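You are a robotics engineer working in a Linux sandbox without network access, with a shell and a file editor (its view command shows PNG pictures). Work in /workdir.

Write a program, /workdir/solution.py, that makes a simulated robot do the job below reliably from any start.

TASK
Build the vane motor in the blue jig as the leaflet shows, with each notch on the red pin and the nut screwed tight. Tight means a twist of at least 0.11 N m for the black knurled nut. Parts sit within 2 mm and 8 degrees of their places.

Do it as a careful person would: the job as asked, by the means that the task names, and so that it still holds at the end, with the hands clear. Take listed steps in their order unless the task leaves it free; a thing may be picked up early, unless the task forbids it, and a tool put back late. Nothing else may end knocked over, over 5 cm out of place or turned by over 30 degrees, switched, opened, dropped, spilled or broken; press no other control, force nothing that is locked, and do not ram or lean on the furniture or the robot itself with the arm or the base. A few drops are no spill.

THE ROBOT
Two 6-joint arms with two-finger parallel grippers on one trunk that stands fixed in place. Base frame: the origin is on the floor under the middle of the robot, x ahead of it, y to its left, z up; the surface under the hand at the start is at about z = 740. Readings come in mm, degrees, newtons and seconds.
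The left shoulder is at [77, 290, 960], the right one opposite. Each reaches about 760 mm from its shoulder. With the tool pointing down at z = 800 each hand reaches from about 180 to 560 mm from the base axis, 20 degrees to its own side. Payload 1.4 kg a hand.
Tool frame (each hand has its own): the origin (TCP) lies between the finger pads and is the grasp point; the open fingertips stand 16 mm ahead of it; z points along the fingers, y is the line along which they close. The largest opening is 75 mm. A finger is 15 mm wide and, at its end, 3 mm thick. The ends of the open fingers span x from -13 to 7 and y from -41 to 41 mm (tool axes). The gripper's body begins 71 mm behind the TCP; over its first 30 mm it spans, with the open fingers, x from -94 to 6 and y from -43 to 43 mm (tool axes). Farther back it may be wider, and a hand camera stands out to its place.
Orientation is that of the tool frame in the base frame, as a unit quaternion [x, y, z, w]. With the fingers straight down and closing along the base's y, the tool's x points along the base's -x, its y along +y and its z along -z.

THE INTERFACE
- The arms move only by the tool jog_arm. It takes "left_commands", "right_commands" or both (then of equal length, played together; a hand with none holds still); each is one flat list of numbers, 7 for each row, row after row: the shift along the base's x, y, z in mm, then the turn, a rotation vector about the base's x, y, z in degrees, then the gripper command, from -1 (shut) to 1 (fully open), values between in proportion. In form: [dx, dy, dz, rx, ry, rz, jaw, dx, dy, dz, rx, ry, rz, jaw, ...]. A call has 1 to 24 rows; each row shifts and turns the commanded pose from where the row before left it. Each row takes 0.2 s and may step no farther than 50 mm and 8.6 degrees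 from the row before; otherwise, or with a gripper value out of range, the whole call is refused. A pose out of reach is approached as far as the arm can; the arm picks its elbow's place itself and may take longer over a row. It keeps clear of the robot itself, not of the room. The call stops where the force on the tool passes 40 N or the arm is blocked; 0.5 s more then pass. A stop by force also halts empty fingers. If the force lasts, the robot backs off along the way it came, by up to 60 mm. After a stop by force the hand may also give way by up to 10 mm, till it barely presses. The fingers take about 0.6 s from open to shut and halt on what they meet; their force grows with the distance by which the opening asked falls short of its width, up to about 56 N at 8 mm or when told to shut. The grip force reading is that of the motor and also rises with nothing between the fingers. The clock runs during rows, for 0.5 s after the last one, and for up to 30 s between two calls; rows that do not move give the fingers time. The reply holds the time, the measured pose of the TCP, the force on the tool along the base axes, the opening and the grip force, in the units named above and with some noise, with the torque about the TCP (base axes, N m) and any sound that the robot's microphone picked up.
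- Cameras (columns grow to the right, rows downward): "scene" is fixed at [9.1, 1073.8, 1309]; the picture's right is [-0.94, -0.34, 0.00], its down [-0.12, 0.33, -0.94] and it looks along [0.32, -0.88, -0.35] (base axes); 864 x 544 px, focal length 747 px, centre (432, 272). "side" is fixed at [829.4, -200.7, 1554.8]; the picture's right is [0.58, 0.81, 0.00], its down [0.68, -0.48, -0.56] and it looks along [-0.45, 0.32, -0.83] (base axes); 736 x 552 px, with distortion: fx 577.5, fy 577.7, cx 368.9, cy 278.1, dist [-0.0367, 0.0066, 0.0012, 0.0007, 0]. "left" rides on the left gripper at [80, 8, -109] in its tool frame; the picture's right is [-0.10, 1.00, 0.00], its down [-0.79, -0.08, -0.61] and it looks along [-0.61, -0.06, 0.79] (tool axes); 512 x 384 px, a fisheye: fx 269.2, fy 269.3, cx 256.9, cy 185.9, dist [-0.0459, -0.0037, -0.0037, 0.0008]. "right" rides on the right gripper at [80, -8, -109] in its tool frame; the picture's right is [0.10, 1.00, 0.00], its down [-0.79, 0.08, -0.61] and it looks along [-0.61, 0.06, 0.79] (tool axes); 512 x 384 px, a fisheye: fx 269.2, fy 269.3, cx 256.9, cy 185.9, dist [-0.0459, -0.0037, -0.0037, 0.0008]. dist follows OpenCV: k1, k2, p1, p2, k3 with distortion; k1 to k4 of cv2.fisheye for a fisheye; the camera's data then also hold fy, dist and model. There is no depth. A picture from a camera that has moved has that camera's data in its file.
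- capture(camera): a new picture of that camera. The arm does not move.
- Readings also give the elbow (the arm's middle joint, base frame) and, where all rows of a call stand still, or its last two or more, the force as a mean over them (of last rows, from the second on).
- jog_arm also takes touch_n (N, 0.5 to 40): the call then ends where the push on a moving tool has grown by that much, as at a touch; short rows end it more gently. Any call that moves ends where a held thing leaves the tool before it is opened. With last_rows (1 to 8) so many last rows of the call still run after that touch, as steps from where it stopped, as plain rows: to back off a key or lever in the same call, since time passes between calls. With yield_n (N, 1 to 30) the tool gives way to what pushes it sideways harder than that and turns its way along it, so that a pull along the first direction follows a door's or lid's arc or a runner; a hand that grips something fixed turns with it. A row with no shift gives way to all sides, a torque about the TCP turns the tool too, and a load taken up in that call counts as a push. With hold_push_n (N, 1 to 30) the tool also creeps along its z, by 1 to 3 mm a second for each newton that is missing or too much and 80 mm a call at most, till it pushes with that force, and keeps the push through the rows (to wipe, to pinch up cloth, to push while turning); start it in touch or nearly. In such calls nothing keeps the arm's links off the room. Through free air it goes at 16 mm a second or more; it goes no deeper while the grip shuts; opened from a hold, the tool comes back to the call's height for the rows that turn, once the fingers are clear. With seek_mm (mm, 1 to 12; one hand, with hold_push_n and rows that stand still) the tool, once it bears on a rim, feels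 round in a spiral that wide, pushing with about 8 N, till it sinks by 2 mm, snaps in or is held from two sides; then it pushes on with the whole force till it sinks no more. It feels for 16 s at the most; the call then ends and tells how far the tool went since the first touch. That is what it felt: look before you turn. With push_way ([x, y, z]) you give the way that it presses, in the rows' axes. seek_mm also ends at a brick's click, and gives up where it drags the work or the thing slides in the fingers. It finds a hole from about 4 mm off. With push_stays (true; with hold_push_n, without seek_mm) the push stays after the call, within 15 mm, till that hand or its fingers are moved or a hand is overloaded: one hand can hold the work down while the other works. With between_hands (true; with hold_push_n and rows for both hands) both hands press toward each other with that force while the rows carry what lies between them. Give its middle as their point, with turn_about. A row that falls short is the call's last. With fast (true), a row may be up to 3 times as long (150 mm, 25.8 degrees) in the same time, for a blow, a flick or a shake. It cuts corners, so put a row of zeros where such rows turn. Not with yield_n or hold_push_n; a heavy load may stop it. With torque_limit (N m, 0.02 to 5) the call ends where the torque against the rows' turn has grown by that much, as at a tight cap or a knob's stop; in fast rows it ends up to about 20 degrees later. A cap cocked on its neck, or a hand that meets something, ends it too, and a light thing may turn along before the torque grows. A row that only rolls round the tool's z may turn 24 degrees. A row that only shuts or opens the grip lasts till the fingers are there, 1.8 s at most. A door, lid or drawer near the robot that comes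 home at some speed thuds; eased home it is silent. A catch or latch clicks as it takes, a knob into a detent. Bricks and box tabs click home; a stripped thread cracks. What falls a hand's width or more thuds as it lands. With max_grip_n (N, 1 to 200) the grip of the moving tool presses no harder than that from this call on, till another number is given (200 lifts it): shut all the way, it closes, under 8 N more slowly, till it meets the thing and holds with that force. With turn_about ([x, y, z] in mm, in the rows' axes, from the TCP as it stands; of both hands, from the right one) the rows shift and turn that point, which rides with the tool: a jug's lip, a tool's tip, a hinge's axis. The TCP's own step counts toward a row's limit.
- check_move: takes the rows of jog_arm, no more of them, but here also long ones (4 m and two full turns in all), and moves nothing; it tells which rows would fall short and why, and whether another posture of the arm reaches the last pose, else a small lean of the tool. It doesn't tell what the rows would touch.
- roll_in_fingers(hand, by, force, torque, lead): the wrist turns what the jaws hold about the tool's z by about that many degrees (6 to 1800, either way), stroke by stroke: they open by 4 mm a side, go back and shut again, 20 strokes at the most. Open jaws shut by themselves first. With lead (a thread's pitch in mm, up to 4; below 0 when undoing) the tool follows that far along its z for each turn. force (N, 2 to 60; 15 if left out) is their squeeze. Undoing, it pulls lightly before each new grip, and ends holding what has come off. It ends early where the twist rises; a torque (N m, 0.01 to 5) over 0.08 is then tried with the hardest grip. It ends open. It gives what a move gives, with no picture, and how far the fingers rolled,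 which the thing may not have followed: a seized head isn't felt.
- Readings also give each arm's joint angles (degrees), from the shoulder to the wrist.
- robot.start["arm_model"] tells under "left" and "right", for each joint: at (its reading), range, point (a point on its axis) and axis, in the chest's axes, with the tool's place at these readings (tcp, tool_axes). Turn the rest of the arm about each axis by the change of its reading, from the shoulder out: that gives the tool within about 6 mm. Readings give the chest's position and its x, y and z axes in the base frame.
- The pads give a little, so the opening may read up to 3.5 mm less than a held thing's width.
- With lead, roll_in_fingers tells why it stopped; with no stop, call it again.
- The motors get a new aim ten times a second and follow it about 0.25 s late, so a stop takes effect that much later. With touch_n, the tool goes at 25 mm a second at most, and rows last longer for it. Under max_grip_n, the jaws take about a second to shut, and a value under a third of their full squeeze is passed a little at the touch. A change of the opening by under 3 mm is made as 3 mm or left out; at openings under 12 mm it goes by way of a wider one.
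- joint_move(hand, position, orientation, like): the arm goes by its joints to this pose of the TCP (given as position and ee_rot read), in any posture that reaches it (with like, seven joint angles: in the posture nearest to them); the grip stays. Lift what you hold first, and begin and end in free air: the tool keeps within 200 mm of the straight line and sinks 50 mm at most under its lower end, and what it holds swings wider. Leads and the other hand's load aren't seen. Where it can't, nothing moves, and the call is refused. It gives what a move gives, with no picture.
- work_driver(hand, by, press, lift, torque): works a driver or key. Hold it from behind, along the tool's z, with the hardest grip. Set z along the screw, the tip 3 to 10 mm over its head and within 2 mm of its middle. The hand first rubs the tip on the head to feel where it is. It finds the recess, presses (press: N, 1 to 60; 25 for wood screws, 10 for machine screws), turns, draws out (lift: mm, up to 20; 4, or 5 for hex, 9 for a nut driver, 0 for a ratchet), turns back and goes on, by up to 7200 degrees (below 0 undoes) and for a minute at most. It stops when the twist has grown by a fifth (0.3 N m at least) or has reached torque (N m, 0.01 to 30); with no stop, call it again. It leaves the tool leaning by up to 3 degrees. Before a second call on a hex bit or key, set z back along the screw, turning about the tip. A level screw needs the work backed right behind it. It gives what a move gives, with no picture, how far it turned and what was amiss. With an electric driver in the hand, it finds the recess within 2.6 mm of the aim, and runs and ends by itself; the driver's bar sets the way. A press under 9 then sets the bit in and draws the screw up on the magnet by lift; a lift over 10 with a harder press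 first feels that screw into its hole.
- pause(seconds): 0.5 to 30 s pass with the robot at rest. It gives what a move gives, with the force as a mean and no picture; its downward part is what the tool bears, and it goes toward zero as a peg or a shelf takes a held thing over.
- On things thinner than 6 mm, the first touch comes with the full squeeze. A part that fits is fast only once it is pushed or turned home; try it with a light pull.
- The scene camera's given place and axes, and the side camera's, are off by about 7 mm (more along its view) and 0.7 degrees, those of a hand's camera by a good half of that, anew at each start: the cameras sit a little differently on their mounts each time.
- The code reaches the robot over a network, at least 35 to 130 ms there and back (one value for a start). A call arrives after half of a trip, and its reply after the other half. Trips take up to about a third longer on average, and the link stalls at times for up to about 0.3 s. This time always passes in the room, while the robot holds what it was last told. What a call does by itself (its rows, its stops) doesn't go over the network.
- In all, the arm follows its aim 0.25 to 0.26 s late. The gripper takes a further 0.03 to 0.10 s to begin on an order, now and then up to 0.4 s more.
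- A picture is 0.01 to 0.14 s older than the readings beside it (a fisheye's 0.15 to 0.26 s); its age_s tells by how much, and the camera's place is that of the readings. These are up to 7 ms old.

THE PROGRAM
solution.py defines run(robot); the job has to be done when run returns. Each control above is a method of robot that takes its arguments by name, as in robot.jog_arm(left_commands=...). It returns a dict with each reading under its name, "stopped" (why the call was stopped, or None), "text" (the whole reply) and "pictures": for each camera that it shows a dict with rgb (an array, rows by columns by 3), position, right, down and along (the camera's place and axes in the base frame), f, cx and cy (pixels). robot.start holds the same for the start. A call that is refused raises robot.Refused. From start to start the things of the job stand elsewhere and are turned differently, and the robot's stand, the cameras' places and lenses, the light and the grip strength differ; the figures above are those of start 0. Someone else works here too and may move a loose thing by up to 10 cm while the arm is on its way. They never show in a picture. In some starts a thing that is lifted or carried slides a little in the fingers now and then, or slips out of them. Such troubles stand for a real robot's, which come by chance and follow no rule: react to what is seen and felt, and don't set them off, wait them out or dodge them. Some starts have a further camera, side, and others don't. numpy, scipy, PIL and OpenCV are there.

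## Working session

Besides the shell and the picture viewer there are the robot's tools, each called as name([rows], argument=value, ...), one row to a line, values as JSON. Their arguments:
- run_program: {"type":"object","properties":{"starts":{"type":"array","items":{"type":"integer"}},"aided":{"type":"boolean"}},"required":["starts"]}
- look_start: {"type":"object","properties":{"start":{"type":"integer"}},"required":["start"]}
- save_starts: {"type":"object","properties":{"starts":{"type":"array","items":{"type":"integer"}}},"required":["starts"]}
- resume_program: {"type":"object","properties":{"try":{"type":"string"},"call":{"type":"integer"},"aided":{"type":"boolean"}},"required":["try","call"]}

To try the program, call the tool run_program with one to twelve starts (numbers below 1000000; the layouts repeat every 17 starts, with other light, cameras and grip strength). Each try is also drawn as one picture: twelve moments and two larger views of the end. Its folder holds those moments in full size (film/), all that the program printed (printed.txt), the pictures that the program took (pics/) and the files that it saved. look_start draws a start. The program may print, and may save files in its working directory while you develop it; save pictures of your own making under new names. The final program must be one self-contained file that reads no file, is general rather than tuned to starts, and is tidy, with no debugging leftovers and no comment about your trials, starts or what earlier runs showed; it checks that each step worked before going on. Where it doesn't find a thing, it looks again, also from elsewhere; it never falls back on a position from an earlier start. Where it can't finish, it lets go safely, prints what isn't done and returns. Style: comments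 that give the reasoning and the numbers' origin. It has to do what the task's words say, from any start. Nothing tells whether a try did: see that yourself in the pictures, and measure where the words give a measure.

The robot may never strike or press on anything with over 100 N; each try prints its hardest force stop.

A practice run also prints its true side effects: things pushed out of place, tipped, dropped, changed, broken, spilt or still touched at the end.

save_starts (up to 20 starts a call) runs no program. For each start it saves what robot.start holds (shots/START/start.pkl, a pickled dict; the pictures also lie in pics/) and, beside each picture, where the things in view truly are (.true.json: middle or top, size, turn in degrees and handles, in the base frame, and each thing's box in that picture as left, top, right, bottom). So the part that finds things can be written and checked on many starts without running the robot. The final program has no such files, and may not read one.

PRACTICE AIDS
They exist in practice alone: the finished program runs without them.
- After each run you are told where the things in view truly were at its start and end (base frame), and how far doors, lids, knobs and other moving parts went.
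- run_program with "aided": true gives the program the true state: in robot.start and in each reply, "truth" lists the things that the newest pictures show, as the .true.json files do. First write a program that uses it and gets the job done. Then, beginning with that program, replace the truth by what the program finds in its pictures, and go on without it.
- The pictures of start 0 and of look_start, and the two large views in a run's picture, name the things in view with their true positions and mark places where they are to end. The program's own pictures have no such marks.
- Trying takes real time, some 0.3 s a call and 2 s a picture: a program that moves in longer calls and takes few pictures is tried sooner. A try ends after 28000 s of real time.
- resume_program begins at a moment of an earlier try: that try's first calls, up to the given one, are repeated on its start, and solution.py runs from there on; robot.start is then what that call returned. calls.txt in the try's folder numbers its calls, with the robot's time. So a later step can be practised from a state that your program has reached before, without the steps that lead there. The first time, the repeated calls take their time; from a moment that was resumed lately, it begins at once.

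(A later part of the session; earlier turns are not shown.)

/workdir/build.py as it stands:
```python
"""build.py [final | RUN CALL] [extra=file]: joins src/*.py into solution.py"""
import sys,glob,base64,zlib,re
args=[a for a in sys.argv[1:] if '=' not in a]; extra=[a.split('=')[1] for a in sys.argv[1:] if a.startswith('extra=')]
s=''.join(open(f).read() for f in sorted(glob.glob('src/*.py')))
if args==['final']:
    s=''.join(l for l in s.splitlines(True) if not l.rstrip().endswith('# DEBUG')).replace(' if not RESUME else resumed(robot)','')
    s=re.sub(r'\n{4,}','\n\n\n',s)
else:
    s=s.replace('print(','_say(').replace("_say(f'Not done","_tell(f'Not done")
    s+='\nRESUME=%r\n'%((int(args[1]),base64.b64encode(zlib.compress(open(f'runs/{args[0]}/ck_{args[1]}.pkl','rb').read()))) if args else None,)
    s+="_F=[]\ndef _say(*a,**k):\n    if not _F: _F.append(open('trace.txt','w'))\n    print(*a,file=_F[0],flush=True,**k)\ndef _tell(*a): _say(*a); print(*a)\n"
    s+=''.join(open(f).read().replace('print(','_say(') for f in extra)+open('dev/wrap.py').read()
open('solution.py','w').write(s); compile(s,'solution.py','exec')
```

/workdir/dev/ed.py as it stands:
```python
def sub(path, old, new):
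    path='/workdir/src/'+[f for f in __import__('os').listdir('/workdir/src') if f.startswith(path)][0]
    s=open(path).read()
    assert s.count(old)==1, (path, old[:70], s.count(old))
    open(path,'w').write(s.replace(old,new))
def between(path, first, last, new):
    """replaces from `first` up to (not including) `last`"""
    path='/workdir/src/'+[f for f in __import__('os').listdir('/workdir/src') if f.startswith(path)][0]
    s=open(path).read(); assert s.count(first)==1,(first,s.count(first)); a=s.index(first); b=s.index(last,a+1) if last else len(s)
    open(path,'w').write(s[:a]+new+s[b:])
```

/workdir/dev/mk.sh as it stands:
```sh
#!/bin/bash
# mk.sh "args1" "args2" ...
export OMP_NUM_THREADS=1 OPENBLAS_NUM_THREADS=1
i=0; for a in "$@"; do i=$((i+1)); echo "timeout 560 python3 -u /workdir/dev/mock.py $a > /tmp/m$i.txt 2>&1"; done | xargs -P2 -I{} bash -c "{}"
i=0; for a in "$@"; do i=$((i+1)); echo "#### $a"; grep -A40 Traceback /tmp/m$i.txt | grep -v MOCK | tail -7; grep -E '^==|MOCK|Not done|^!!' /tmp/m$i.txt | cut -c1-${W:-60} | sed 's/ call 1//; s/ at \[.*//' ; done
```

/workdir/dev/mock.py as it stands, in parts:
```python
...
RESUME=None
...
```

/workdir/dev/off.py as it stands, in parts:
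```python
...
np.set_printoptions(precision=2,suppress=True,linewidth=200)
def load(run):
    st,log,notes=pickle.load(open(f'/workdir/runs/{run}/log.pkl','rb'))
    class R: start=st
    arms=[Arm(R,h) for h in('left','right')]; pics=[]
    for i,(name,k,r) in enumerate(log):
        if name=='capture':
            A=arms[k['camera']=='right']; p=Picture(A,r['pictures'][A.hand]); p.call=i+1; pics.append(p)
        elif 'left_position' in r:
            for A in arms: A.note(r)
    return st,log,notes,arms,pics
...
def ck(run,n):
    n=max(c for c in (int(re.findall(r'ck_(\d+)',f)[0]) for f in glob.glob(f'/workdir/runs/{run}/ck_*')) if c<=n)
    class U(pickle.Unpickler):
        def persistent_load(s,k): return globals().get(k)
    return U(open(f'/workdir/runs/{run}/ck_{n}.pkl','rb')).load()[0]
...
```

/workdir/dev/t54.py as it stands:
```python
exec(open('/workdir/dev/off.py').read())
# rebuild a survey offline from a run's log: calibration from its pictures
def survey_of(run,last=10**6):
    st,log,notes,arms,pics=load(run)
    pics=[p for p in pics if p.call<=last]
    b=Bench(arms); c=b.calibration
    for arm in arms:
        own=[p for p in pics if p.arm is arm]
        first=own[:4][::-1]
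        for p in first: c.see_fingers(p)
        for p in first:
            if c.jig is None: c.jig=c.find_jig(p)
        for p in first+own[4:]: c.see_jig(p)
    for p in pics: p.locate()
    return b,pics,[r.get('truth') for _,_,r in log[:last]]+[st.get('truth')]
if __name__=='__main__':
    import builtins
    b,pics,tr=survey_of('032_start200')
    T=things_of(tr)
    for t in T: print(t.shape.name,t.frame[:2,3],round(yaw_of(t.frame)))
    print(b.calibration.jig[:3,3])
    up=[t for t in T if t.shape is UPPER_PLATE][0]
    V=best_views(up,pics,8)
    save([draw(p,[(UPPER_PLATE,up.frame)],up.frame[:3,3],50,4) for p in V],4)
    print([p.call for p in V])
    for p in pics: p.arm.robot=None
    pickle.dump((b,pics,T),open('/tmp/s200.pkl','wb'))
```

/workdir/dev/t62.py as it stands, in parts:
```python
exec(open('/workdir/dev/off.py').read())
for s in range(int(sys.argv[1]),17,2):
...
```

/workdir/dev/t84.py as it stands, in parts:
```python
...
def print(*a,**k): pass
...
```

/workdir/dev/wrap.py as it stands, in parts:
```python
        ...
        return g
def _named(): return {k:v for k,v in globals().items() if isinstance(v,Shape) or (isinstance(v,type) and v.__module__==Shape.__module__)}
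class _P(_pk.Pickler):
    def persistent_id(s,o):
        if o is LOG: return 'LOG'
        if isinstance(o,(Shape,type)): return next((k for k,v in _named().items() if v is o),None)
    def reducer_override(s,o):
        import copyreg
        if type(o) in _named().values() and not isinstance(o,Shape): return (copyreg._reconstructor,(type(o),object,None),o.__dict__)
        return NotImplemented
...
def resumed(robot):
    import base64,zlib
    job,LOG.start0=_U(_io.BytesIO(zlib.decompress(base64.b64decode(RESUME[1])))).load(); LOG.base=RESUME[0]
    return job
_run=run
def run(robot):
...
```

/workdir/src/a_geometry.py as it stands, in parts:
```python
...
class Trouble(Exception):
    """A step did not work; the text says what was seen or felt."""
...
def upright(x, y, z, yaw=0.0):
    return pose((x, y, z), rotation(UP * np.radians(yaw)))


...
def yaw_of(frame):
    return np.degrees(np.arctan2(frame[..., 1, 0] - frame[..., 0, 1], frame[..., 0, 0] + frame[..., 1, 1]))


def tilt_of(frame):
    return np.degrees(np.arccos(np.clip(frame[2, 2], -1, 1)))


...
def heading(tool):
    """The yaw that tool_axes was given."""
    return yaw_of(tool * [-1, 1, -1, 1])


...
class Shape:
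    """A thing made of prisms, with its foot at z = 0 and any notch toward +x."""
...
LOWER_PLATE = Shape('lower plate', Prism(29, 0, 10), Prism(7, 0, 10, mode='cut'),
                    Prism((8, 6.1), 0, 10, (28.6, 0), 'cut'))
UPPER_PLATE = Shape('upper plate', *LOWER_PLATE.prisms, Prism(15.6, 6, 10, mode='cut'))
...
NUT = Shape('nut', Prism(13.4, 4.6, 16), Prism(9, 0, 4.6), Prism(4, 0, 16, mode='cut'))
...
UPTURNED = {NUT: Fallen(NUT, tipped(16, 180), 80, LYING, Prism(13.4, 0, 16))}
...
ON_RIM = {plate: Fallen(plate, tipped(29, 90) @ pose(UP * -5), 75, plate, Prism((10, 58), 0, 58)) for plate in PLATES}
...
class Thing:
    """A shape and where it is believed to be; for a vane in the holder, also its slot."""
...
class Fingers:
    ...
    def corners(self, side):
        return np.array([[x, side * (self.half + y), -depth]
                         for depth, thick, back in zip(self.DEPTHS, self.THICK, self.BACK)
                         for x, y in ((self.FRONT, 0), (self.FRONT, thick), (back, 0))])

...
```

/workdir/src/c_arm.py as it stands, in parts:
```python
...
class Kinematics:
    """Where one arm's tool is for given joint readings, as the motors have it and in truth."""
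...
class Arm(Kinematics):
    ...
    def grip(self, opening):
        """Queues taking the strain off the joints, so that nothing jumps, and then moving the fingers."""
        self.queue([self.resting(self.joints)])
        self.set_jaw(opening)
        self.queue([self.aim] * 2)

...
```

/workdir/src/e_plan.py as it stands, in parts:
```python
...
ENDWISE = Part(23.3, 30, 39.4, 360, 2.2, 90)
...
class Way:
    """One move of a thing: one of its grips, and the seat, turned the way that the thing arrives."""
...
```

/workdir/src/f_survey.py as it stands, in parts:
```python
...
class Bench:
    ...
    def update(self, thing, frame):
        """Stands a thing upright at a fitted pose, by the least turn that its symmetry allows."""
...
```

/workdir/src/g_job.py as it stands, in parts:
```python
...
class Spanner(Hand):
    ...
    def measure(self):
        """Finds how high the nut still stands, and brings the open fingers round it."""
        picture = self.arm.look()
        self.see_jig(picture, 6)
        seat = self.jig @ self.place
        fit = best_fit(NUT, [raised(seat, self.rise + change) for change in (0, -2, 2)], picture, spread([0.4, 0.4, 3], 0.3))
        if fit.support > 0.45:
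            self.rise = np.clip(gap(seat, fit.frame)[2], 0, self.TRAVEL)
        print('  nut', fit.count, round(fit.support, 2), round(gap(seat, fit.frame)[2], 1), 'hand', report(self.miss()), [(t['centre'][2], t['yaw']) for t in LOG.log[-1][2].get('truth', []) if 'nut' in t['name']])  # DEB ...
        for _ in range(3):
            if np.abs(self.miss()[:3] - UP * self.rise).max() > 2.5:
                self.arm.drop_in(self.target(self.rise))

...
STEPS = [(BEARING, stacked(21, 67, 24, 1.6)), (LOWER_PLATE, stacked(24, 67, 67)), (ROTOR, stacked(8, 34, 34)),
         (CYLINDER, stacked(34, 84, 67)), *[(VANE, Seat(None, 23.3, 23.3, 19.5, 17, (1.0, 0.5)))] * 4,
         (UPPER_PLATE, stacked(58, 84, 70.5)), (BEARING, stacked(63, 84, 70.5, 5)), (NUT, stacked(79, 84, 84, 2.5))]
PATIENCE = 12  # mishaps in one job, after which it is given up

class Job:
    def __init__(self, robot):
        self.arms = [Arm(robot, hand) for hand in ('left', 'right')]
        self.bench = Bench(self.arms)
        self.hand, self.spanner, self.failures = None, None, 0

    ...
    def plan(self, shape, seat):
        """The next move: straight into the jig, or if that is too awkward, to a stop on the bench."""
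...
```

```bash
cd /workdir && python3 - <<'E'
s=open('dev/wrap.py').read()
s=s.replace("def _named(): return {k:v for k,v in globals().items() if isinstance(v,Shape) or (isinstance(v,type) and v.__module__==Shape.__module__)}",
"""for _k,_v in (('UP_NUT',UPTURNED[NUT]),('UP_LOW',UPTURNED[LOWER_PLATE]),('UP_UPP',UPTURNED[UPPER_PLATE]),('RIM_LOW',ON_RIM[LOWER_PLATE]),('RIM_UPP',ON_RIM[UPPER_PLATE])): globals()[_k]=_v
del _v
Thing.strayed=False; Kinematics.span=75; Way.taking=0
_NAMED={k:v for k,v in globals().items() if isinstance(v,Shape) or v is ENDWISE or (isinstance(v,type) and v.__module__==Shape.__module__)}
def _named(): return _NAMED""")
s=s.replace("if isinstance(o,(Shape,type)):","if isinstance(o,(Shape,type,Part)):")
s=s.replace("if type(o) in _named().values() and","if any(type(o) is v for v in _named().values()) and")
s=s.replace("LOG.base=RESUME[0]\n","LOG.base=RESUME[0]\n    if 'patch' in globals(): patch(job)\n")
open('dev/wrap.py','w').write(s)
s=open('dev/off.py').read()
s=s.replace("def load(run):","""for _k,_v in (('UP_NUT',UPTURNED[NUT]),('UP_LOW',UPTURNED[LOWER_PLATE]),('UP_UPP',UPTURNED[UPPER_PLATE]),('RIM_LOW',ON_RIM[LOWER_PLATE]),('RIM_UPP',ON_RIM[UPPER_PLATE])): globals()[_k]=_v
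Thing.strayed=False; Kinematics.span=75
def load(run):""",1)
open('dev/off.py','w').write(s)
E
cat dev/mock.py | head -120; cat dev/t55.py; cat dev/t62.py
```

```text
"""python3 dev/mock.py LAYOUT [key=value...]: flow test on a rough stand-in. slip=shape:when  move=shape  from=file.pkl"""
exec(open('/workdir/dev/off.py').read())
import traceback,copy,os
opt=dict(a.split('=') for a in sys.argv[2:]); L=int(sys.argv[1]); rng=np.random.default_rng(int(opt.get('seed',0)))
COL={JIG:(40,90,200),BEARING:(200,200,200),LOWER_PLATE:(200,160,70),UPPER_PLATE:(200,160,70),CYLINDER:(50,50,55),ROTOR:(170,170,175),VANE:(90,30,20),NUT:(25,25,28),HOLDER:(235,235,230)}
def spans(p,o,d):
    with np.errstate(all='ignore'):
        a,b=(p.foot-o[2])/d[:,2],(p.top-o[2])/d[:,2]; T=[a,b]; q=o[:2]-p.at
        if p.round:
            A=(d[:,:2]**2).sum(1);B=d[:,:2]@q;D=np.sqrt(B*B-A*(q@q-p.half**2)); lo,hi=[(-B-D)/A],[(-B+D)/A]
        else:
            u,v=(-p.half-q)/d[:,:2],(p.half-q)/d[:,:2]; lo,hi=list(np.minimum(u,v).T),list(np.maximum(u,v).T)
        t0=np.max([np.minimum(a,b)]+lo,0);t1=np.min([np.maximum(a,b)]+hi,0)
        return np.where(t0<t1,t0 if p.mode=='add' else t1,np.inf)
class Mock:
    class Refused(Exception): pass
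    def __init__(s):
        st,log,_=pickle.load(open(f'/workdir/runs/{SURVEYS[L]}/log.pkl','rb')); s.start=dict(st); s.clock=0
        s.things=things_of([r.get('truth') for _,_,r in log]); j=ck(SURVEYS[L],len(log)).bench.calibration.jig
        H=[t for t in s.things if t.shape is HOLDER][0]; s.things=[t for t in s.things if t.shape is not VANE]+[Thing(VANE,H.frame@upright(x,0,4,90)) for x in VANE_SLOTS]
        s.jig=upright(round(j[0,3]+6,-1),round(j[1,3],-1),740,90); s.things.append(Thing(JIG,s.jig)); s.H=H; s.A={}; s.fired=set(); s.screw=0
        for h in('left','right'):
            a=s.A[h]=Kinematics(st,h); a.errors=ERROR_SIZES*rng.normal(size=21)*.4; a.q=a.zero.copy(); a.aimq=a.q.copy(); a.cmd=a.chain(a.q)[0]; a.open=75; a.held=None; a.grip=56
            l=st['pictures'][h]; v,u=np.indices((300,512))+.0; x,y=(u-l['cx'])/l['f'],(v-l['cy'])/l['fy']; r=np.hypot(x,y)+1e-9; th=np.linspace(0,1.4,500)
            th=np.interp(r,th*np.polyval([*l['dist'][::-1],1],th*th),th); a.rays=np.dstack([np.sin(th)*x/r,np.sin(th)*y/r,np.cos(th)])
    def reply(s,**k):
        r=dict(stopped=None,text='',clock=s.clock,**k)
        for h,a in s.A.items():
            T=a.chain(a.q)[0]; r.update({h+'_position':list(T[:3,3].round(1)),h+'_ee_rot':list(Rotation.from_matrix(T[:3,:3]).as_quat()),h+'_joint angles':list(np.insert(np.degrees(a.q),2,0).round(1)),h+'_grip_width':a.open,h+'_finger_force':a.grip,h+'_ft_force':[0,0,0],h+'_mean force':[0,0,0],h+'_ft_torque':[0,0,0]})
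        return r
    def floor(s,t,f):
        l=inverse(s.jig)@f; inj=[o for o in s.things if o is not t and o.shape is not JIG and apart(o.frame,s.jig)<25]; n=len(inj)
        if apart(f,s.jig)>45:
            h=inverse(s.H.frame)@f
            if HOLDER.covers(h[:3,3]): return (744 if t.shape is VANE and min(abs(h[0,3]-np.array(VANE_SLOTS)))<2 else 750.7),None
            return 740,None
        if t.shape is VANE:
            R=[o for o in inj if o.shape is ROTOR][0]; sl=min((R.frame@upright(0,0,26.2,y)@pose((14.7,0,0)) for y in range(0,360,90)),key=lambda x:apart(x,f))
            return (774.2,sl) if apart(sl,f)<4 and abs(wrapped(yaw_of(sl)-yaw_of(f),180))<8 and (s.luck or t.frame[2,3]<797) else (797.5,None)
        seat=STEPS[n][1]; z=740+seat.frame[2,3]; per=PARTS[t.shape].period
        ok=np.hypot(*l[:2,3])<4.5 and (not per or abs(wrapped(yaw_of(l),per))<5) and (s.luck or t.frame[2,3]<z+seat.gate-.5)
        if t.shape is NUT: z=z-min(8,s.screw/360*1.25)
        return (z,s.jig) if ok else (740+seat.frame[2,3]+seat.gate,None)
    def drop(s,a,away=0):
        t=a.held[0]; a.held=None
        if away: t.frame=pose((*rng.normal(size=2)*away,0))@t.frame
        z,c=s.floor(t,t.frame); t.frame=upright(*(t.frame if c is None else c)[:2,3],z,yaw_of(t.frame)); t.c=c
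    def row(s,a,row):
        if np.linalg.norm(row[:3])>50 or np.linalg.norm(row[3:6])>8.6 or abs(row[6])>1: raise s.Refused('row %s'%row)
        a.cmd=moved(a.cmd,np.r_[row[:3],np.radians(row[3:6])]); a.aimq,ok=a.solve(a.cmd,a.aimq); assert ok,'unreachable'
        q0=a.q; a.f=getattr(a,'f',a.q); aim=a.aimq-(PARTS[a.held[0].shape].weight if a.held else 0)*a.chain(a.q)[1][2]/STIFFNESS; want=np.clip(a.f,aim-TRAIL*.9,aim+TRAIL*.9); a.f=a.f+(want-a.f)*[1,1,1,.55,.55,.55]; a.q=a.f.copy()
        w=(row[6]+1)*37.5; T=a.truly(a.q)
        if a.held and w>a.open: s.drop(a)
        if a.held:
            t,G=a.held; f=T@G; z,c=s.floor(t,f)
            if t.shape is NUT and c is not None and t.frame[2,3]<z+3:
                d=-wrapped(yaw_of(f)-yaw_of(t.frame))
                if s.screw+d>2304 and d>0: a.q[5]=q0[5]; s.tight=True
                else: s.screw=max(0,s.screw+d)
            if getattr(t,'c',None) is not None and t.frame[2,3]<s.floor(t,pose((6,6,0))@t.c)[0]-.5:
                a.q=a.joints_for(pose((*(t.c[:2,3]-f[:2,3]),0))@T)[0]; T=a.truly(a.q); f=T@G; z,c=s.floor(t,f)
            if f[2,3]<z<t.frame[2,3]+8:
                a.q[1]+=(z-f[2,3])/a.chain(a.q)[1][2,1]
                if c is None: a.f=a.q.copy()
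                else: T=a.truly(a.q); a.q=a.joints_for(pose((*(c[:2,3]-(T@G)[:2,3]),0))@T)[0]
            t.frame=a.truly(a.q)@G; t.c=c
            key=t.shape.name.split()[-1]
            if opt.get('slip')==key and key not in s.fired and t.frame[2,3]>790: s.fired.add(key); s.drop(a,15); print('MOCK slipped',t.frame[:3,3]); a.open=0
        elif w<a.open:
            for t in s.things:
                G=inverse(T)@t.frame
                if t.shape in PARTS:
                    p=PARTS[t.shape]; m=carry(G,[0,0,min(p.top,p.tips+2)])
                    if abs(m[0])<10 and abs(m[1])<a.open/2-p.width/2+2 and 0<m[2]<18.5 and w<p.width<a.open+2:
                        G[1,3]=0; a.held=t,G; w=p.width-1.3; t.c=None; break
            a.open=w
        else: a.open=w
        if not a.held and a.open<75:
            for t in s.things:
                if t.shape is not VANE and Fingers(a.open).clearance(carry(inverse(T)@t.frame,t.shape.points))<-2.5 and ('hit',id(t)) not in s.fired: s.fired.add(('hit',id(t))); print('MOCK hit',t.shape.name)
        if 'move' in opt and 'move' not in s.fired and s.calls>=35:
            t=[t for t in s.things if t.shape.name.split()[-1]==opt['move']][0]; s.fired.add('move')
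            while True:
                f=pose((*rng.uniform(-70,70,2),0))@t.frame
                if not any(o.shape.covers(carry(inverse(o.frame)@f,t.shape.points),5).any() for o in s.things if o is not t): break
            t.frame=f@upright(0,0,0,40); print('MOCK moved',f[:3,3])
    calls=0
    def jog_arm(s,left_commands=None,right_commands=None,**k):
        s.calls+=1; s.luck=rng.random()<.6
        for h,c in(('left',left_commands),('right',right_commands)):
            if c is not None:
                rows=np.reshape(c,(-1,7)); assert 1<=len(rows)<=24 and np.isfinite(rows).all(); s.A[h].grip=min(56,k.get('max_grip_n',s.A[h].grip))
                for r in [*rows]+[np.r_[np.zeros(6),rows[-1,6]]]*3: 
                    s.tight=False; s.row(s.A[h],r); s.clock+=.2
                    if s.tight and 'torque_limit' in k:
                        a=s.A[h]; a.f=a.q.copy(); a.cmd=a.chain(a.q)[0]; r=s.reply(); r['stopped']='the torque grew'; return r
        return s.reply()
    def pause(s,seconds): s.calls+=1; s.clock+=seconds; return s.reply()
    def joint_move(s,hand,position,orientation,like=None):
        s.calls+=1; a=s.A[hand]; a.cmd=pose(position,Rotation.from_quat(orientation).as_matrix()); return s.reply()
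    def capture(s,camera):
        s.calls+=1; a=s.A[camera]; T=a.truly(a.q); C=T@a.eye(); D=a.rays@C[:3,:3].T; im=np.zeros((384,512,3),np.float32); im[:]=(95,125,105); Z=np.full((300,512),np.inf)
        for t in s.things:
            I=inverse(t.frame); o=carry(I,C[:3,3]); mid=carry(t.frame,(t.shape.low+t.shape.high)/2)-C[:3,3]; R=np.linalg.norm(t.shape.high-t.shape.low)/2
            sel=np.nonzero(D@mid>np.sqrt(max(0,mid@mid-R*R))); d=D[sel]@I[:3,:3].T
            if not len(d): continue
            best=np.full(len(d),np.inf)
            for p in t.shape.prisms:
                if p.mode=='paint': continue
                tt=spans(p,o,d); k=np.flatnonzero((tt<best)&(tt>0)); k=k[t.shape.holds(o+d[k]*(tt[k,None]+.01))]; best[k]=tt[k]
            k=best<Z[sel]; P=o+d[k]*(best[k,None]+.01); c=np.tile(np.float32(COL[t.shape]),(len(P),1)); r=np.hypot(P[:,0],P[:,1])
            top=~t.shape.holds(P+[0,0,.03]); side=~t.shape.holds(P+[.03,0,0])|~t.shape.holds(P-[.03,0,0])
            if t.shape is BEARING: c[top&(r>8.4)&(r<11.8)]=(230,120,70)
            if t.shape is JIG: c[P[:,2]>23.9]=(190,190,190); c[(P[:,2]>23.9)&(P[:,0]>0)]=(210,30,30)
            c*=np.where(top,.78+.22*np.cos(P[:,2]*.9)**2,np.where(side,.5,.62))[:,None]; ix=sel[0][k],sel[1][k]; im[ix]=c; Z[ix]=best[k]
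        P=Picture.__new__(Picture); P.lens=s.start['pictures'][camera]; im=im.astype(np.uint8)
        for side in(1,-1):
            co=P.through_lens(carry(inverse(a.eye()),Fingers(a.open).corners(side)))
            for k in range(0,len(co)-3,3): cv2.fillConvexPoly(im,cv2.convexHull(np.int32(co[k:k+6]*16)),(30,30,32),8,4)
        im=np.clip(cv2.GaussianBlur(im.astype(np.float32),(0,0),.7)+rng.normal(size=im.shape)*1.2,0,255).astype(np.uint8); s.last=im
exec(open('/workdir/dev/off.py').read())
import builtins,os
V=len(sys.argv)>2 and sys.argv[2]=='v'
out=[]
def print(*a,**k):
    if a[0] in('   pockets',) or V and a[0] not in('   notch','   cal'): out.append(' '.join(map(str,a)))
runs=sys.argv[1].split(',')
for run in runs:
    st,log,notes=pickle.load(open(f'/workdir/runs/{run}/log.pkl','rb'))
    cks=sorted(int(re.findall(r'ck_(\d+)',f)[0]) for f in glob.glob(f'/workdir/runs/{run}/ck_*'))
    if cks:
        job=ck(run,cks[0]); b=job.bench; log,notes,pics=pictures_of(run,job,0,cks[0]); pics=list(pics.values())
        T=things_of([st.get('truth')]+[r.get('truth') for _,_,r in log[:cks[0]]])
    else:
        b,pics,T=pickle.load(open('/tmp/s200.pkl','rb')) if False else (None,None,None)
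        src=open('/workdir/dev/t54.py').read().split("if __name__")[0].split('\n',1)[1]; exec(src)
        b,pics,tr=survey_of(run); T=things_of(tr)
    out.clear(); t0=time.time()
    m=b.take_stock(pics[:16],False); n=16
    if m is not None and len(pics)>16: m=b.take_stock(pics,True); n=len(pics)
    errs=[]
    J=upright(*[t for t in (st.get('truth') or []) if 'jig' in t['name']][0]['centre'][:2],740,0) if any('jig' in t['name'] for t in (st.get('truth') or [])) else None
    own=[t for t in b.loose if t.slot is None]
    pairs=[(t.frame[:2,3],min((o.frame[:2,3] for o in T if o.shape is t.shape),key=lambda x:np.linalg.norm(x-t.frame[:2,3]))) for t in own if any(o.shape is t.shape for o in T)]
    X,Y=np.array(pairs)[:,0]@[1,1j],np.array(pairs)[:,1]@[1,1j]; w=np.sum((X-X.mean())*np.conj(Y-Y.mean())); w/=abs(w)
    for o in T: z=(o.frame[:2,3]@[1,1j]-Y.mean())*w+X.mean(); o.frame=upright(z.real,z.imag,740,yaw_of(o.frame)+np.degrees(np.angle(w)))
    for t in b.loose:
        if t.slot is None:
            e=min(((apart(t.frame,o.frame),wrapped(yaw_of(t.frame)-yaw_of(o.frame),360 if t.shape is HOLDER else PARTS[t.shape].period or 1)) for o in T if o.shape is t.shape),default=(99,0))
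            if e[0]>4 or abs(e[1])>12: errs.append((t.shape.name,round(e[0]),round(e[1])))
    builtins.print(run,n,len(pics),m and m.name,errs,('\n' if V else ' ').join(out),round(time.time()-t0),flush=True)
exec(open('/workdir/dev/off.py').read())
for s in range(int(sys.argv[1]),17,2):
    rng=np.random.default_rng(s)
    job=surveyed(s); b=job.bench
    for sh,seat in STEPS[:-1]:
        t=[o for o in b.loose if o.shape is sh][0]; b.loose.remove(t); b.built.append(Thing(sh,seat.frame if sh is not VANE else upright(14.7,0,34)))
    r=[o for o in b.loose if o.shape is NUT][0]; x=r.frame[:3,3].copy()
    r.shape=UPTURNED; r.frame=upright(*x,rng.uniform(-90,90))
    out='%d at %s yaw %d:'%(s,r.frame[:2,3].round(),yaw_of(r.frame))
    for leg in range(6):
        for A in job.arms: A.bend=29
        t0=time.time()
        try: w=job.plan(r.shape,STEPS[-1][1])
        except Trouble as e: out+=' FAIL'; break
        out+=' [%s %d c%.1f ->%s %s %ds]'%(w.arm.hand[0],w.grips.kinds[w.grip[0]][1],w.cost,w.seat.frame[:2,3].round(),'swing' if tilt_of(w.seat.frame)>45 else 'jig' if w.seat.gate else 'stop',time.time()-t0)
        if w.seat.gate: break
        b.update(r,w.seat.frame); out+=' z%.1f'%r.frame[2,3]
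    print(out,flush=True)
```

```bash
cd /workdir && time dev/mk.sh "4" "6 slip=plate"
```

```text
#### 4
== bearing left (0, 1.0)  cost 0.1
== bearing left (0, 1.0)  cost 0.1
== lower plate left (0, 1.0)  cost 0.2
== lower plate left (8, 1.6666666666666665)  cost 0.7
== rotor left (0, 1.0)  cost 0.1
== cylinder left (-8, 0.33333333333333337)  cost 5.4 
== cylinder left (0, 1.0)  cost 0.1
== vane left (0, 3)  cost 0.9
== vane left (0, 3)  cost 0.9
== vane left (0, 3)  cost 2.1
== vane right (-8, 6)  cost 2.6
== upper plate left (0, 1.0)  cost 0.1
== bearing left (0, 1.0)  cost 0.1
== nut left (0, 1.0)  cost 0.1
== spanner left (0, 1.0) cost 0 sweep 200
!! the nut does not get tight
!! the nut does not get tight
MOCK calls 881 clock 1815 cpu 188 screw 2304 [('bearing', [0
#### 6 slip=plate
== bearing left (30, 3.5)  cost 3.3
== lower plate left (16, 2.333333333333333)  cost 1.8
MOCK slipped [479.11 157.71 740.  ]
!! the lower plate is not in the fingers
== lower plate left (16, 2.333333333333333)  cost 1.8
== rotor right (0, 1.0)  cost 3.3
== rotor left (0, 1.0)  cost 0.2
== cylinder left (0, 1.0)  cost 0.5
== vane left (0, 3)  cost 2.2
== vane left (16, 6)  cost 3.5
== vane left (16, 6)  cost 3.9
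== vane right (30, -5)  cost 4.4
== upper plate left (24, 3.0)  cost 6.2
== upper plate left (0, 1.0)  cost 0.4
== bearing left (36, 4.0)  cost 5.8
MOCK hit upper plate
== nut left (-8, 0.33333333333333337)  cost 0.9
== spanner left (16, 2.333333333333333) cost 0 sweep 
!! the nut does not get tight
MOCK calls 732 clock 1108 cpu 181 screw 2304 [('bearing', [0
real	3m8.804s
user	6m4.859s
sys	0m1.930s
```

```bash
cd /workdir && grep -n -E 'stroke|  nut |!!' /tmp/m2.txt | tail -70 | cut -c1-170 | head -60
```

```text
344:  nut 110 0.94 6.7 hand [-1.1 -0.2  6.3 -0.   0.   0.2] []
345:   stroke 174 [   1.2    0.6    6.1   -0.     0.1 -174.2] [0, 0, 0] 0 25.5 40 None
347:  nut 110 0.92 6.5 hand [-1.2 -0.3  6.1  0.  -0.   0.2] []
348:   stroke 174 [   1.2    0.6    5.8   -0.     0.1 -174.2] [0, 0, 0] 0 25.5 40 None
350:  nut 110 0.9 6.3 hand [-1.2 -0.3  5.9  0.   0.   0.1] []
351:   stroke 174 [   1.2    0.6    5.7    0.     0.1 -174.2] [0, 0, 0] 0 25.5 40 None
353:  nut 110 0.92 5.9 hand [-1.2 -0.3  5.5 -0.1  0.1  0.1] []
354:   stroke 174 [   1.2    0.6    5.2    0.     0.1 -174.1] [0, 0, 0] 0 25.5 40 None
356:  nut 110 0.93 5.7 hand [-1.2 -0.2  5.4  0.  -0.1  0.1] []
357:   stroke 174 [   1.1    0.7    5.2   -0.     0.2 -174.2] [0, 0, 0] 0 25.5 40 None
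359:  nut 110 0.94 5.5 hand [-1.2 -0.3  5.1 -0.  -0.   0.1] []
360:   stroke 174 [   1.1    0.7    4.9    0.     0.1 -174.2] [0, 0, 0] 0 25.5 40 None
362:  nut 110 0.94 5.3 hand [-1.2 -0.3  4.8  0.  -0.   0.1] []
363:   stroke 174 [   1.     0.6    4.6   -0.1    0.1 -174.2] [0, 0, 0] 0 25.5 40 None
365:  nut 110 0.9 5.0 hand [-1.1 -0.3  4.6  0.   0.1  0.2] []
366:   stroke 174 [   1.     0.5    4.4   -0.     0.1 -174.2] [0, 0, 0] 0 25.5 40 None
368:  nut 110 0.91 4.7 hand [-1.1 -0.3  4.5  0.  -0.   0.2] []
369:   stroke 174 [   1.2    0.6    4.2   -0.     0.1 -174.2] [0, 0, 0] 0 25.5 40 None
371:  nut 110 0.94 4.5 hand [-1.2 -0.3  4.1 -0.  -0.1  0.1] []
372:   stroke 174 [   1.3    0.6    3.9   -0.     0.1 -174.2] [0, 0, 0] 0 25.5 40 None
374:  nut 110 0.92 4.4 hand [-1.2 -0.2  4.  -0.  -0.1  0.1] []
375:   stroke 174 [   1.     0.6    3.7   -0.     0.1 -174.2] [0, 0, 0] 0 25.5 40 None
377:  nut 110 0.94 4.1 hand [-1.1 -0.3  3.7  0.   0.1  0.2] []
378:   stroke 174 [   1.     0.6    3.4   -0.     0.1 -174.2] [0, 0, 0] 0 25.5 40 None
380:  nut 110 0.93 3.9 hand [-1.2 -0.3  3.6  0.  -0.   0.1] []
381:   stroke 174 [   1.1    0.6    3.4   -0.     0.1 -174.2] [0, 0, 0] 0 25.5 40 None
383:  nut 110 0.94 3.8 hand [-1.1 -0.3  3.4 -0.   0.   0.2] []
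384:   stroke 174 [   1.2    0.7    3.1   -0.     0.1 -174.2] [0, 0, 0] 0 25.5 40 None
386:  nut 110 0.9 3.5 hand [-1.2 -0.3  3.2  0.  -0.   0.1] []
387:   stroke 174 [   1.3    0.6    2.9   -0.1    0.1 -174.2] [0, 0, 0] 0 25.5 40 None
389:  nut 110 0.95 3.2 hand [-1.3 -0.3  2.8  0.  -0.   0.1] []
390:   stroke 174 [   1.3    0.6    2.6   -0.     0.1 -174.2] [0, 0, 0] 0 25.5 40 None
392:  nut 110 0.91 3.0 hand [-1.2 -0.3  2.5 -0.   0.   0.1] []
393:   stroke 174 [   1.1    0.7    2.4   -0.     0.2 -174.2] [0, 0, 0] 0 25.5 40 None
395:  nut 110 0.93 2.8 hand [-1.2 -0.3  2.4 -0.  -0.1  0.1] []
396:   stroke 174 [   1.1    0.6    2.2   -0.     0.1 -174.2] [0, 0, 0] 0 25.5 40 None
398:  nut 110 0.93 2.6 hand [-1.2 -0.3  2.2  0.  -0.   0.1] []
399:   stroke 174 [   1.     0.6    2.    -0.1    0.1 -174.2] [0, 0, 0] 0 25.5 40 None
401:  nut 110 0.94 2.3 hand [-1.1 -0.3  2.   0.1 -0.   0.1] []
402:   stroke 174 [   1.2    0.5    1.8   -0.     0.1 -174.2] [0, 0, 0] 0 25.5 40 None
404:  nut 110 0.93 2.1 hand [-1.2 -0.4  1.7  0.  -0.   0.2] []
405:   stroke 174 [   1.2    0.6    1.4   -0.     0.1 -174.2] [0, 0, 0] 0 25.5 40 None
407:  nut 110 0.95 1.8 hand [-1.2 -0.2  1.6 -0.1 -0.   0.1] []
408:   stroke 174 [   1.2    0.7    1.3    0.     0.2 -174.2] [0, 0, 0] 0 25.5 40 None
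410:  nut 110 0.93 1.7 hand [-1.2 -0.3  1.2  0.  -0.1  0.1] []
411:   stroke 174 [   1.     0.6    1.     0.     0.1 -174.2] [0, 0, 0] 0 25.5 40 None
413:  nut 110 0.92 1.4 hand [-1.  -0.2  1.1 -0.   0.1  0.2] []
414:   stroke 174 [   1.     0.6    0.8   -0.     0.1 -174.1] [0, 0, 0] 0 25.5 40 None
416:  nut 110 0.91 1.2 hand [-1.2 -0.3  0.8  0.  -0.   0.2] []
417:   stroke 174 [   1.2    0.5    0.6   -0.     0.1 -174.2] [0, 0, 0] 0 25.5 40 None
419:  nut 110 0.93 1.0 hand [-1.2 -0.2  0.7  0.  -0.1  0.1] []
420:   stroke 30 [ -1.2   0.5   0.4  -0.1  -0.1 -30.1] [0, 0, 0] 0 25.5 40 None
422:  nut 111 0.92 0.9 hand [ 0.2 -0.   1.   0.   0.   0. ] []
423:   stroke 174 [   0.1    0.2    0.8   -0.     0.2 -174.2] [0, 0, 0] 0 25.5 40 None
425:  nut 110 0.92 0.6 hand [-1.3 -0.3  0.2 -0.  -0.   0.2] []
426:   stroke 30 [ -1.3   0.5   0.   -0.1  -0.1 -30.1] [0, 0, 0] 0 25.5 40 None
428:  nut 111 0.94 0.6 hand [ 0.1  0.1  0.6 -0.  -0.1 -0.1] []
429:   stroke 174 [   0.1    0.3    0.4   -0.1    0.2 -174.1] [0, 0, 0] 0 25.5 40 None
431:  nut 110 0.92 0.3 hand [-1.4 -0.4 -0.1  0.  -0.   0.2] []
432:   stroke 30 [ -1.4   0.5  -0.3  -0.1  -0.1 -30.1] [0, 0, 0] 0 25.5 40 None
```

```bash
cd /workdir && export OMP_NUM_THREADS=1 OPENBLAS_NUM_THREADS=1; ls runs | grep -E '^03[45]' | tr '\n' ' '; (timeout 550 python3 dev/t55.py $(ls runs | grep -E '^035' | paste -sd,) > /tmp/a.txt 2>&1 & timeout 550 python3 dev/t55.py $(ls runs | grep -E '^034' | paste -sd,) > /tmp/b.txt 2>&1; wait); cut -c1-200 /tmp/a.txt /tmp/b.txt
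```

```text
034_start212 034_start213 034_start214 034_start215 034_start216 034_start217 034_start218 034_start219 034_start220 034_start221 034_start222 034_start223 035_start224 035_start225 035_start226 035_start227 035_start228 035_start229 035_start230 035_start231 035_start232 035_start233 035_start234 035_start238 035_start224 16 16 None [('upper plate', 2, -92)]    pockets [np.float64(0.03), np.float64(0.51)] 39
Traceback (most recent call last):
  File "/workdir/dev/t55.py", line 19, in <module>
    m=b.take_stock(pics[:16],False); n=16
  File "/workdir/src/f_survey.py", line 207, in take_stock
    if thing := self.spot(shape, pictures, weak):
                ~~~~~~~~~^^^^^^^^^^^^^^^^^^^^^^^
  File "/workdir/src/f_survey.py", line 148, in spot
    merit, frame = self.judge(shape, score, place, pictures, others)
                   ~~~~~~~~~~^^^^^^^^^^^^^^^^^^^^^^^^^^^^^^^^^^^^^^^
  File "/workdir/src/f_survey.py", line 172, in judge
    print('   ', 'fallen' * shape.on_side, shape.name, place[:2, 3], round(score, 2), [(round(float(f.support), 2), round(yaw_of(f.frame))) for f in fits], np.round(supports, 2) if long else '', round
                 ~~~~~~~~~^~~~~~~~~~~~~~~
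TypeError: can't multiply sequence by non-int of type 'numpy.bool'
034_start212 16 16 None []    pockets [np.float64(0.03), np.float64(0.43)] 40
034_start213 16 17 None []    pockets [np.float64(0.04), np.float64(0.43)] 40
034_start214 16 19 None []    pockets [np.float64(0.05), np.float64(0.59)] 46
034_start215 16 19 None []    pockets [np.float64(0.7), np.float64(0.03)] 43
034_start216 16 19 None []    pockets [np.float64(0.02), np.float64(0.45)] 40
034_start217 16 16 None [('upper plate', 1, 81)]    pockets [np.float64(0.03), np.float64(0.36)] 40
034_start218 16 17 None []    pockets [np.float64(0.03), np.float64(0.42)] 40
034_start219 16 18 None [('lower plate', 5, -1), ('nut', 4, 0)]    pockets [np.float64(0.03), np.float64(0.56)] 41
034_start220 16 18 None [('lower plate', 1, -93)]    pockets [np.float64(0.02), np.float64(0.45)] 43
034_start221 16 32 None [('holder', 4, 0), ('upper plate', 2, -39)]    pockets [np.float64(0.02), np.float64(0.52)] 44
034_start222 16 18 None []    pockets [np.float64(0.67), np.float64(0.04)] 43
034_start223 16 20 None []    pockets [np.float64(0.45), np.float64(0.03)] 42
```

```bash
cd /workdir && python3 - <<'E'
exec(open('dev/ed.py').read())
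sub('f',"'fallen' * shape.on_side","'fallen' * int(shape.on_side)")
E
cat > dev/t85.py <<'E'
exec(open('/workdir/dev/off.py').read())
import builtins
run,n=sys.argv[1],int(sys.argv[2])
job=ck(run,n); b=job.bench
for t in b.loose: builtins.print(t.shape.name,isinstance(t.shape,Fallen),t.frame[:3,3].round(),round(yaw_of(t.frame)),t.balked)
builtins.print('built',len(b.built),'jig',b.calibration.jig[:2,3],'corners',b.corners.round(), 'edge',b.edge)
sh,seat=STEPS[len(b.built)]
r=next(t for t in b.loose if t.shape.name==sh.name)
if len(sys.argv)>3: r.frame=upright(*r.frame[:3,3],float(sys.argv[3]))
for leg in range(6):
    for A in job.arms: A.bend=29
    t0=time.time()
    try: w=job.plan(r.shape,seat)
    except Trouble as e: builtins.print('FAIL',e); break
    builtins.print(' [%s lean %d %s c%.1f ->%s yaw %d %s %ds] bend %d'%(w.arm.hand,w.grips.kinds[w.grip[0]][1],'endwise'*(w.grips.part is ENDWISE),w.cost,w.seat.frame[:3,3].round(),yaw_of(w.seat.frame),'swing' if tilt_of(w.seat.frame)>45 else 'jig' if w.seat.gate else 'stop',time.time()-t0,job.arms[0].bend),[round(heading(f@w.hold)) for f in (r.frame,w.seat.frame)])
    if w.seat.gate: break
    b.update(r,w.seat.frame)
E
export OMP_NUM_THREADS=1 OPENBLAS_NUM_THREADS=1
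(timeout 500 python3 dev/t85.py 035_start230 90 69 > /tmp/a.txt 2>&1 & timeout 500 python3 dev/t85.py 034_start213 87 -62 > /tmp/b.txt 2>&1; wait); cut -c1-200 /tmp/a.txt /tmp/b.txt; ls runs/035_start230 runs/034_start213 runs/035_start232 | grep ck_ | tr '\n' ' '
```

```text
holder False [333. -23. 742.] 0 []
upper plate False [429.  74. 740.] -131 []
bearing False [201. -11. 740.] 0 []
cylinder False [225. 133. 740.] -23 []
rotor True [ 196. -160.  740.] -112 [np.float64(-7.0182209908207)]
nut False [224.  55. 740.] 0 []
vane False [282. -23. 746.] 90 []
vane False [316. -23. 746.] 90 []
vane False [350. -24. 746.] 90 []
vane False [384. -24. 746.] 90 []
built 2 jig [341.77 105.62] corners [[ 174. -242.  740.]
 [ 459.  249.  816.]] edge 284.5
 [right lean -20 endwise c17.6 ->[ 292. -116.  740.] yaw 180 stop 7s] bend 29 [-21, 90]
 [right lean 0 endwise c9.2 ->[ 292. -116.  740.] yaw 180 stop 7s] bend 29 [90, 90]
 [right lean 0 endwise c9.2 ->[ 292. -116.  740.] yaw 180 stop 7s] bend 29 [90, 90]
 [right lean 0 endwise c9.2 ->[ 292. -116.  740.] yaw 180 stop 7s] bend 29 [90, 90]
 [right lean 0 endwise c9.2 ->[ 292. -116.  740.] yaw 180 stop 7s] bend 29 [90, 90]
 [right lean 0 endwise c9.2 ->[ 292. -116.  740.] yaw 180 stop 6s] bend 29 [90, 90]
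holder False [366. -24. 740.] -1 []
upper plate False [430.  74. 740.] -131 []
bearing False [201. -10. 740.] 0 []
cylinder False [225. 132. 740.] -24 []
rotor True [182. -27. 740.] 115 [np.float64(-6.475299310793704)]
nut False [227.  55. 740.] 0 []
vane False [286. -23. 744.] 89 []
vane False [320. -23. 744.] 89 []
vane False [354. -23. 744.] 89 []
vane False [387. -24. 744.] 89 []
built 2 jig [342.76 106.  ] corners [[ 159. -242.  740.]
 [ 459.  250.  816.]] edge 286.0
 [right lean -30 endwise c15.9 ->[ 292. -116.  740.] yaw 0 stop 7s] bend 29 [28, 90]
 [right lean 0 endwise c9.2 ->[ 352. -104.  740.] yaw -90 stop 7s] bend 29 [90, 0]
 [right lean -30  c6.1 ->[ 372. -104.  778.] yaw 0 swing 4s] bend 29 [-90, 0]
 [left lean 8  c1.0 ->[343. 106. 748.] yaw 90 jig 1s] bend 29 [-108, 72]
ck_36.pkl ck_46.pkl ck_57.pkl ck_65.pkl ck_77.pkl ck_87.pkl ck_36.pkl ck_46.pkl ck_59.pkl ck_67.pkl ck_80.pkl ck_90.pkl ck_112.pkl ck_119.pkl ck_137.pkl ck_144.pkl ck_173.pkl ck_181.pkl ck_195.pkl ck_204.pkl ck_227.pkl ck_236.pkl ck_247.pkl ck_256.pkl ck_266.pkl ck_279.pkl ck_290.pkl ck_305.pkl ck_316.pkl ck_329.pkl ck_346.pkl ck_357.pkl ck_42.pkl ck_423.pkl ck_487.pkl ck_52.pkl ck_561.pkl ck_620.pkl ck_63.pkl ck_71.pkl ck_83.pkl ck_91.pkl 
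```

```bash
cd /workdir && sed -i 's/    b.update(r,w.seat.frame)/    b.update(r,w.seat.frame); r.balked=[]/' dev/t85.py
export OMP_NUM_THREADS=1 OPENBLAS_NUM_THREADS=1
(timeout 500 python3 dev/t85.py 035_start230 90 69 > /tmp/a.txt 2>&1 & timeout 500 python3 dev/t85.py 034_start213 87 -62 > /tmp/b.txt 2>&1; wait); cut -c1-200 /tmp/a.txt /tmp/b.txt | grep -E '^ \[|FAIL|Error'; tail -30 runs/035_start230/trace.txt | cut -c1-200; cat runs/035_start230/calls.txt | sed -n 76,92p | cut -c1-100
```

```text
 [ 459.  249.  816.]] edge 284.5
 [right lean -20 endwise c17.6 ->[ 292. -116.  740.] yaw 180 stop 7s] bend 29 [-21, 90]
 [left lean -30  c6.1 ->[ 372. -104.  778.] yaw 0 swing 4s] bend 29 [180, 0]
 [right lean 8  c1.0 ->[342. 106. 748.] yaw -179 jig 1s] bend 29 [108, 109]
 [ 459.  250.  816.]] edge 286.0
 [right lean -30 endwise c15.9 ->[ 292. -116.  740.] yaw 0 stop 6s] bend 29 [28, 90]
 [right lean -30  c6.1 ->[ 372. -104.  778.] yaw 0 swing 4s] bend 29 [0, 0]
 [left lean 8  c1.0 ->[343. 106. 748.] yaw -179 jig 1s] bend 29 [-108, 72]
   at [-0.6 -0.4 -0.7] [ 0.   0.2 -0.3]
   gripped 57.3 51.2
   held 165 0.88 [-0.2  0.1 -0.5 -0.3  0.1  0.4] total [-0.6  0.1 -0.9 -0.5  0.1 -0. ]  0.88
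   notch -0.5 0.33 before 0.0
   held 165 0.83 [ 0.2  0.  -0.2 -0.2  0.3 -0.1] total [-0.4  0.1 -1.1 -0.6  0.4  0.4]  0.82
   jig 398 0.92 [ 0.5  0.9  2.3 -0.  -0.2 -0.2] tilt 0.18
   held 165 0.84 [ 0.2 -0.  -0.2 -0.1  0.2 -0.2] total [-0.5  0.1 -1.1 -0.6  0.3  0.3]  0.84
   jig 401 0.92 [ 0.1  0.1 -0.4  0.  -0.1  0.1] tilt 0.31
  over 43 [-1.4 -1.8 48.6  0.   0.3 -0. ] [0. 0.]  
  peck [ 0.5  0.9 36.6  1.2 -0.9  0. ] [-1.7, 1.9, -0.7]
  lower [-0.   0.3 21.8 -0.   0.  -0. ] [1.3, -1.2, -1.1]
  lower [-0.1 -0.8  8.2 -0.1  0.1  0.2] [0.4, -0.9, 0.5]
  lower [-1.1  0.2  1.2 -0.3  0.1 -0.1] [0.5, -0.5, 3.7]
  lower [ 0.3 -0.8  1.1 -0.2  0.2  0.1] [-3.0, 1.6, 1.4]
   held 167 0.83 [ 0.1 -0.  -0.1  0.1  0.5 -0.6] total [-0.5  0.1 -1.  -0.4  0.6 -0.1]  0.82
   jig 491 0.85 [ 0.6 -0.1  0.7  0.1  0.1  0. ] tilt 0.23
   jig 630 0.83 [-0.4  0.1  0.1  0.   0.1 -0.1] tilt 0.15
  placed 188 0.91 [ 0.3  0.4  0.2 -0.1  0.   0.7] [([350.0, 100.0, 769.0], -90.0, 180)]
== rotor call 80 left (0, 1.0) cost 0.1 at [223. -97.] to [342. 106. 748.] yaws [-7, 73]
   check holder 202 0.88 [-0.4  0.2  2.4  0.4  0.6 -0.1] z 742.4 notch 0.0
   check rotor 188 0.16 [ -2.2 -15.7  -0.    0.   -0.1  70.1] z 740.0 notch 0.18
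Trying again, because the rotor is not where it was.
!! the rotor is not where it was
     rotor [ 178. -131.] 0.27 [(0.23, 60), (0.16, 1)]  -0.03
     rotor [370.  -60.5] 0.27 [(0.31, 59), (0.19, 30)]  0.01
     rotor [190.  -21.5] 0.26 [(0.21, 81), (0.18, 10)]  -0.04
    fallen rotor [ 202.  -156.5] 1.16 [(0.67, -112), (0.73, -111)] [0.76 0.74] 1.03
    fallen rotor [265.  -24.5] 0.94 [(0.33, 1), (0.28, 1)] [0.27 0.28] -0.42
    fallen rotor [407.5 -48.5] 0.92 [(0.51, -25), (0.35, 4)] [0.45 0.39] 0.09
Not done: fit the rotor, fit the cylinder, fit the vane, fit the vane, fit the vane, fit the vane, fit the upper plate, fit the bearing, fit the nut, tighten the nut. Stopped because no arm can bring 
76 164.6 s jog_arm
77 164.6 s capture
78 167.2 s jog_arm
79 168.5 s jog_arm
80 168.7 s capture
81 173.9 s jog_arm
82 173.9 s capture
83 176.3 s jog_arm
84 181.4 s jog_arm
85 185.0 s jog_arm
86 185.1 s capture
87 189.7 s jog_arm
88 189.7 s capture
89 193.9 s jog_arm
90 194.0 s capture
91 220.9 s jog_arm
```

```bash
cd /workdir && python3 - <<'E'
exec(open('dev/ed.py').read())
sub('g',"PATIENCE = 12  # mishaps in one job, after which it is given up","PATIENCE, MOVES = 12, 45  # mishaps, and moves of parts, after which the job is given up")
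sub('g',"self.hand, self.spanner, self.failures = None, None, 0","self.hand, self.spanner, self.failures, self.moves = None, None, 0, 0")
sub('g',"""        for _ in range(3):
            shape = next(""","""        self.moves += 1
        if self.moves > MOVES:
            raise Trouble(f'the {shape.name} is moved about in vain')
        for _ in range(3):
            shape = next(""")
E
sed -i 's/^Thing.strayed=False; Kinematics.span=75; Way.taking=0/Thing.strayed=False; Kinematics.span=75; Way.taking=0; Job.moves=0/' dev/wrap.py
python3 build.py 035_start230 80
```

```text
(no output)
```

resume_program(try="035_start230", call=80, aided=true)

```text
start 230: the program ran to its end; ended at 375 s after 87 calls; force stops 0; side effects: none; picture: runs/037_start230/film.png
truly, at the start (base frame, mm): ball bearing middle [298.0, -234.0, 744.0], turned 157.0 degrees; bronze end plate middle [258.0, 215.0, 745.0], turned -97.0 degrees; ball bearing middle [207.0, -13.0, 744.0], turned 155.0 degrees; bronze end plate middle [436.0, 67.0, 745.0], turned 48.0 degrees; dark motor cylinder middle [233.0, 128.0, 752.0], turned 156.0 degrees; slotted rotor middle [228.0, -102.0, 778.0], turned -169.0 degrees; fibre vane middle [392.0, -29.0, 755.0], turned -91.0 degrees; fibre vane middle [358.0, -29.0, 755.0], turned -91.0 degrees; fibre vane middle [324.0, -28.0, 755.0], turned -91.0 degrees; fibre vane middle [290.0, -27.0, 755.0], turned -91.0 degrees; black knurled nut middle [233.0, 52.0, 748.0], turned 56.0 degrees; nylon parts holder middle [370.0, -29.0, 756.0], turned 89.0 degrees; leaflet middle [599.0, 42.0, 873.0], turned -89.0 degrees; fine P400 sanding disc middle [440.0, 373.0, 761.0], turned 115.0 degrees
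truly, at the end (base frame, mm): ball bearing middle [350.0, 100.0, 765.0], turned -113.0 degrees; bronze end plate middle [350.0, 100.0, 769.0], turned -90.0 degrees; ball bearing middle [207.0, -13.0, 744.0], turned 155.0 degrees; bronze end plate middle [436.0, 67.0, 745.0], turned 48.0 degrees; dark motor cylinder middle [233.0, 128.0, 752.0], turned 156.0 degrees; slotted rotor middle [299.0, -121.0, 760.0], turned -90.0 degrees; fibre vane middle [392.0, -29.0, 755.0], turned -91.0 degrees; fibre vane middle [358.0, -29.0, 755.0], turned -91.0 degrees; fibre vane middle [324.0, -28.0, 755.0], turned -91.0 degrees; fibre vane middle [290.0, -27.0, 755.0], turned -91.0 degrees; black knurled nut middle [233.0, 52.0, 748.0], turned 56.0 degrees; fine P400 sanding disc middle [440.0, 373.0, 761.0], turned 115.0 degrees; blue tray middle [270.0, 572.0, 771.0], turned -90.0 degrees; yellow-taped bundle middle [35.0, -480.0, 758.0], turned -179.0 degrees; wooden bar holder middle [453.0, 572.0, 768.0], turned -90.0 degrees; red-taped bundle middle [-35.0, -480.0, 758.0], turned -180.0 degrees
Not done: fit the rotor, fit the cylinder, fit the vane, fit the vane, fit the vane, fit the vane, fit the upper plate, fit the bearing, fit the nut, tighten the nut. Stopped because the left arm fell short: out of reach.
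calls 87 cpu 76
```

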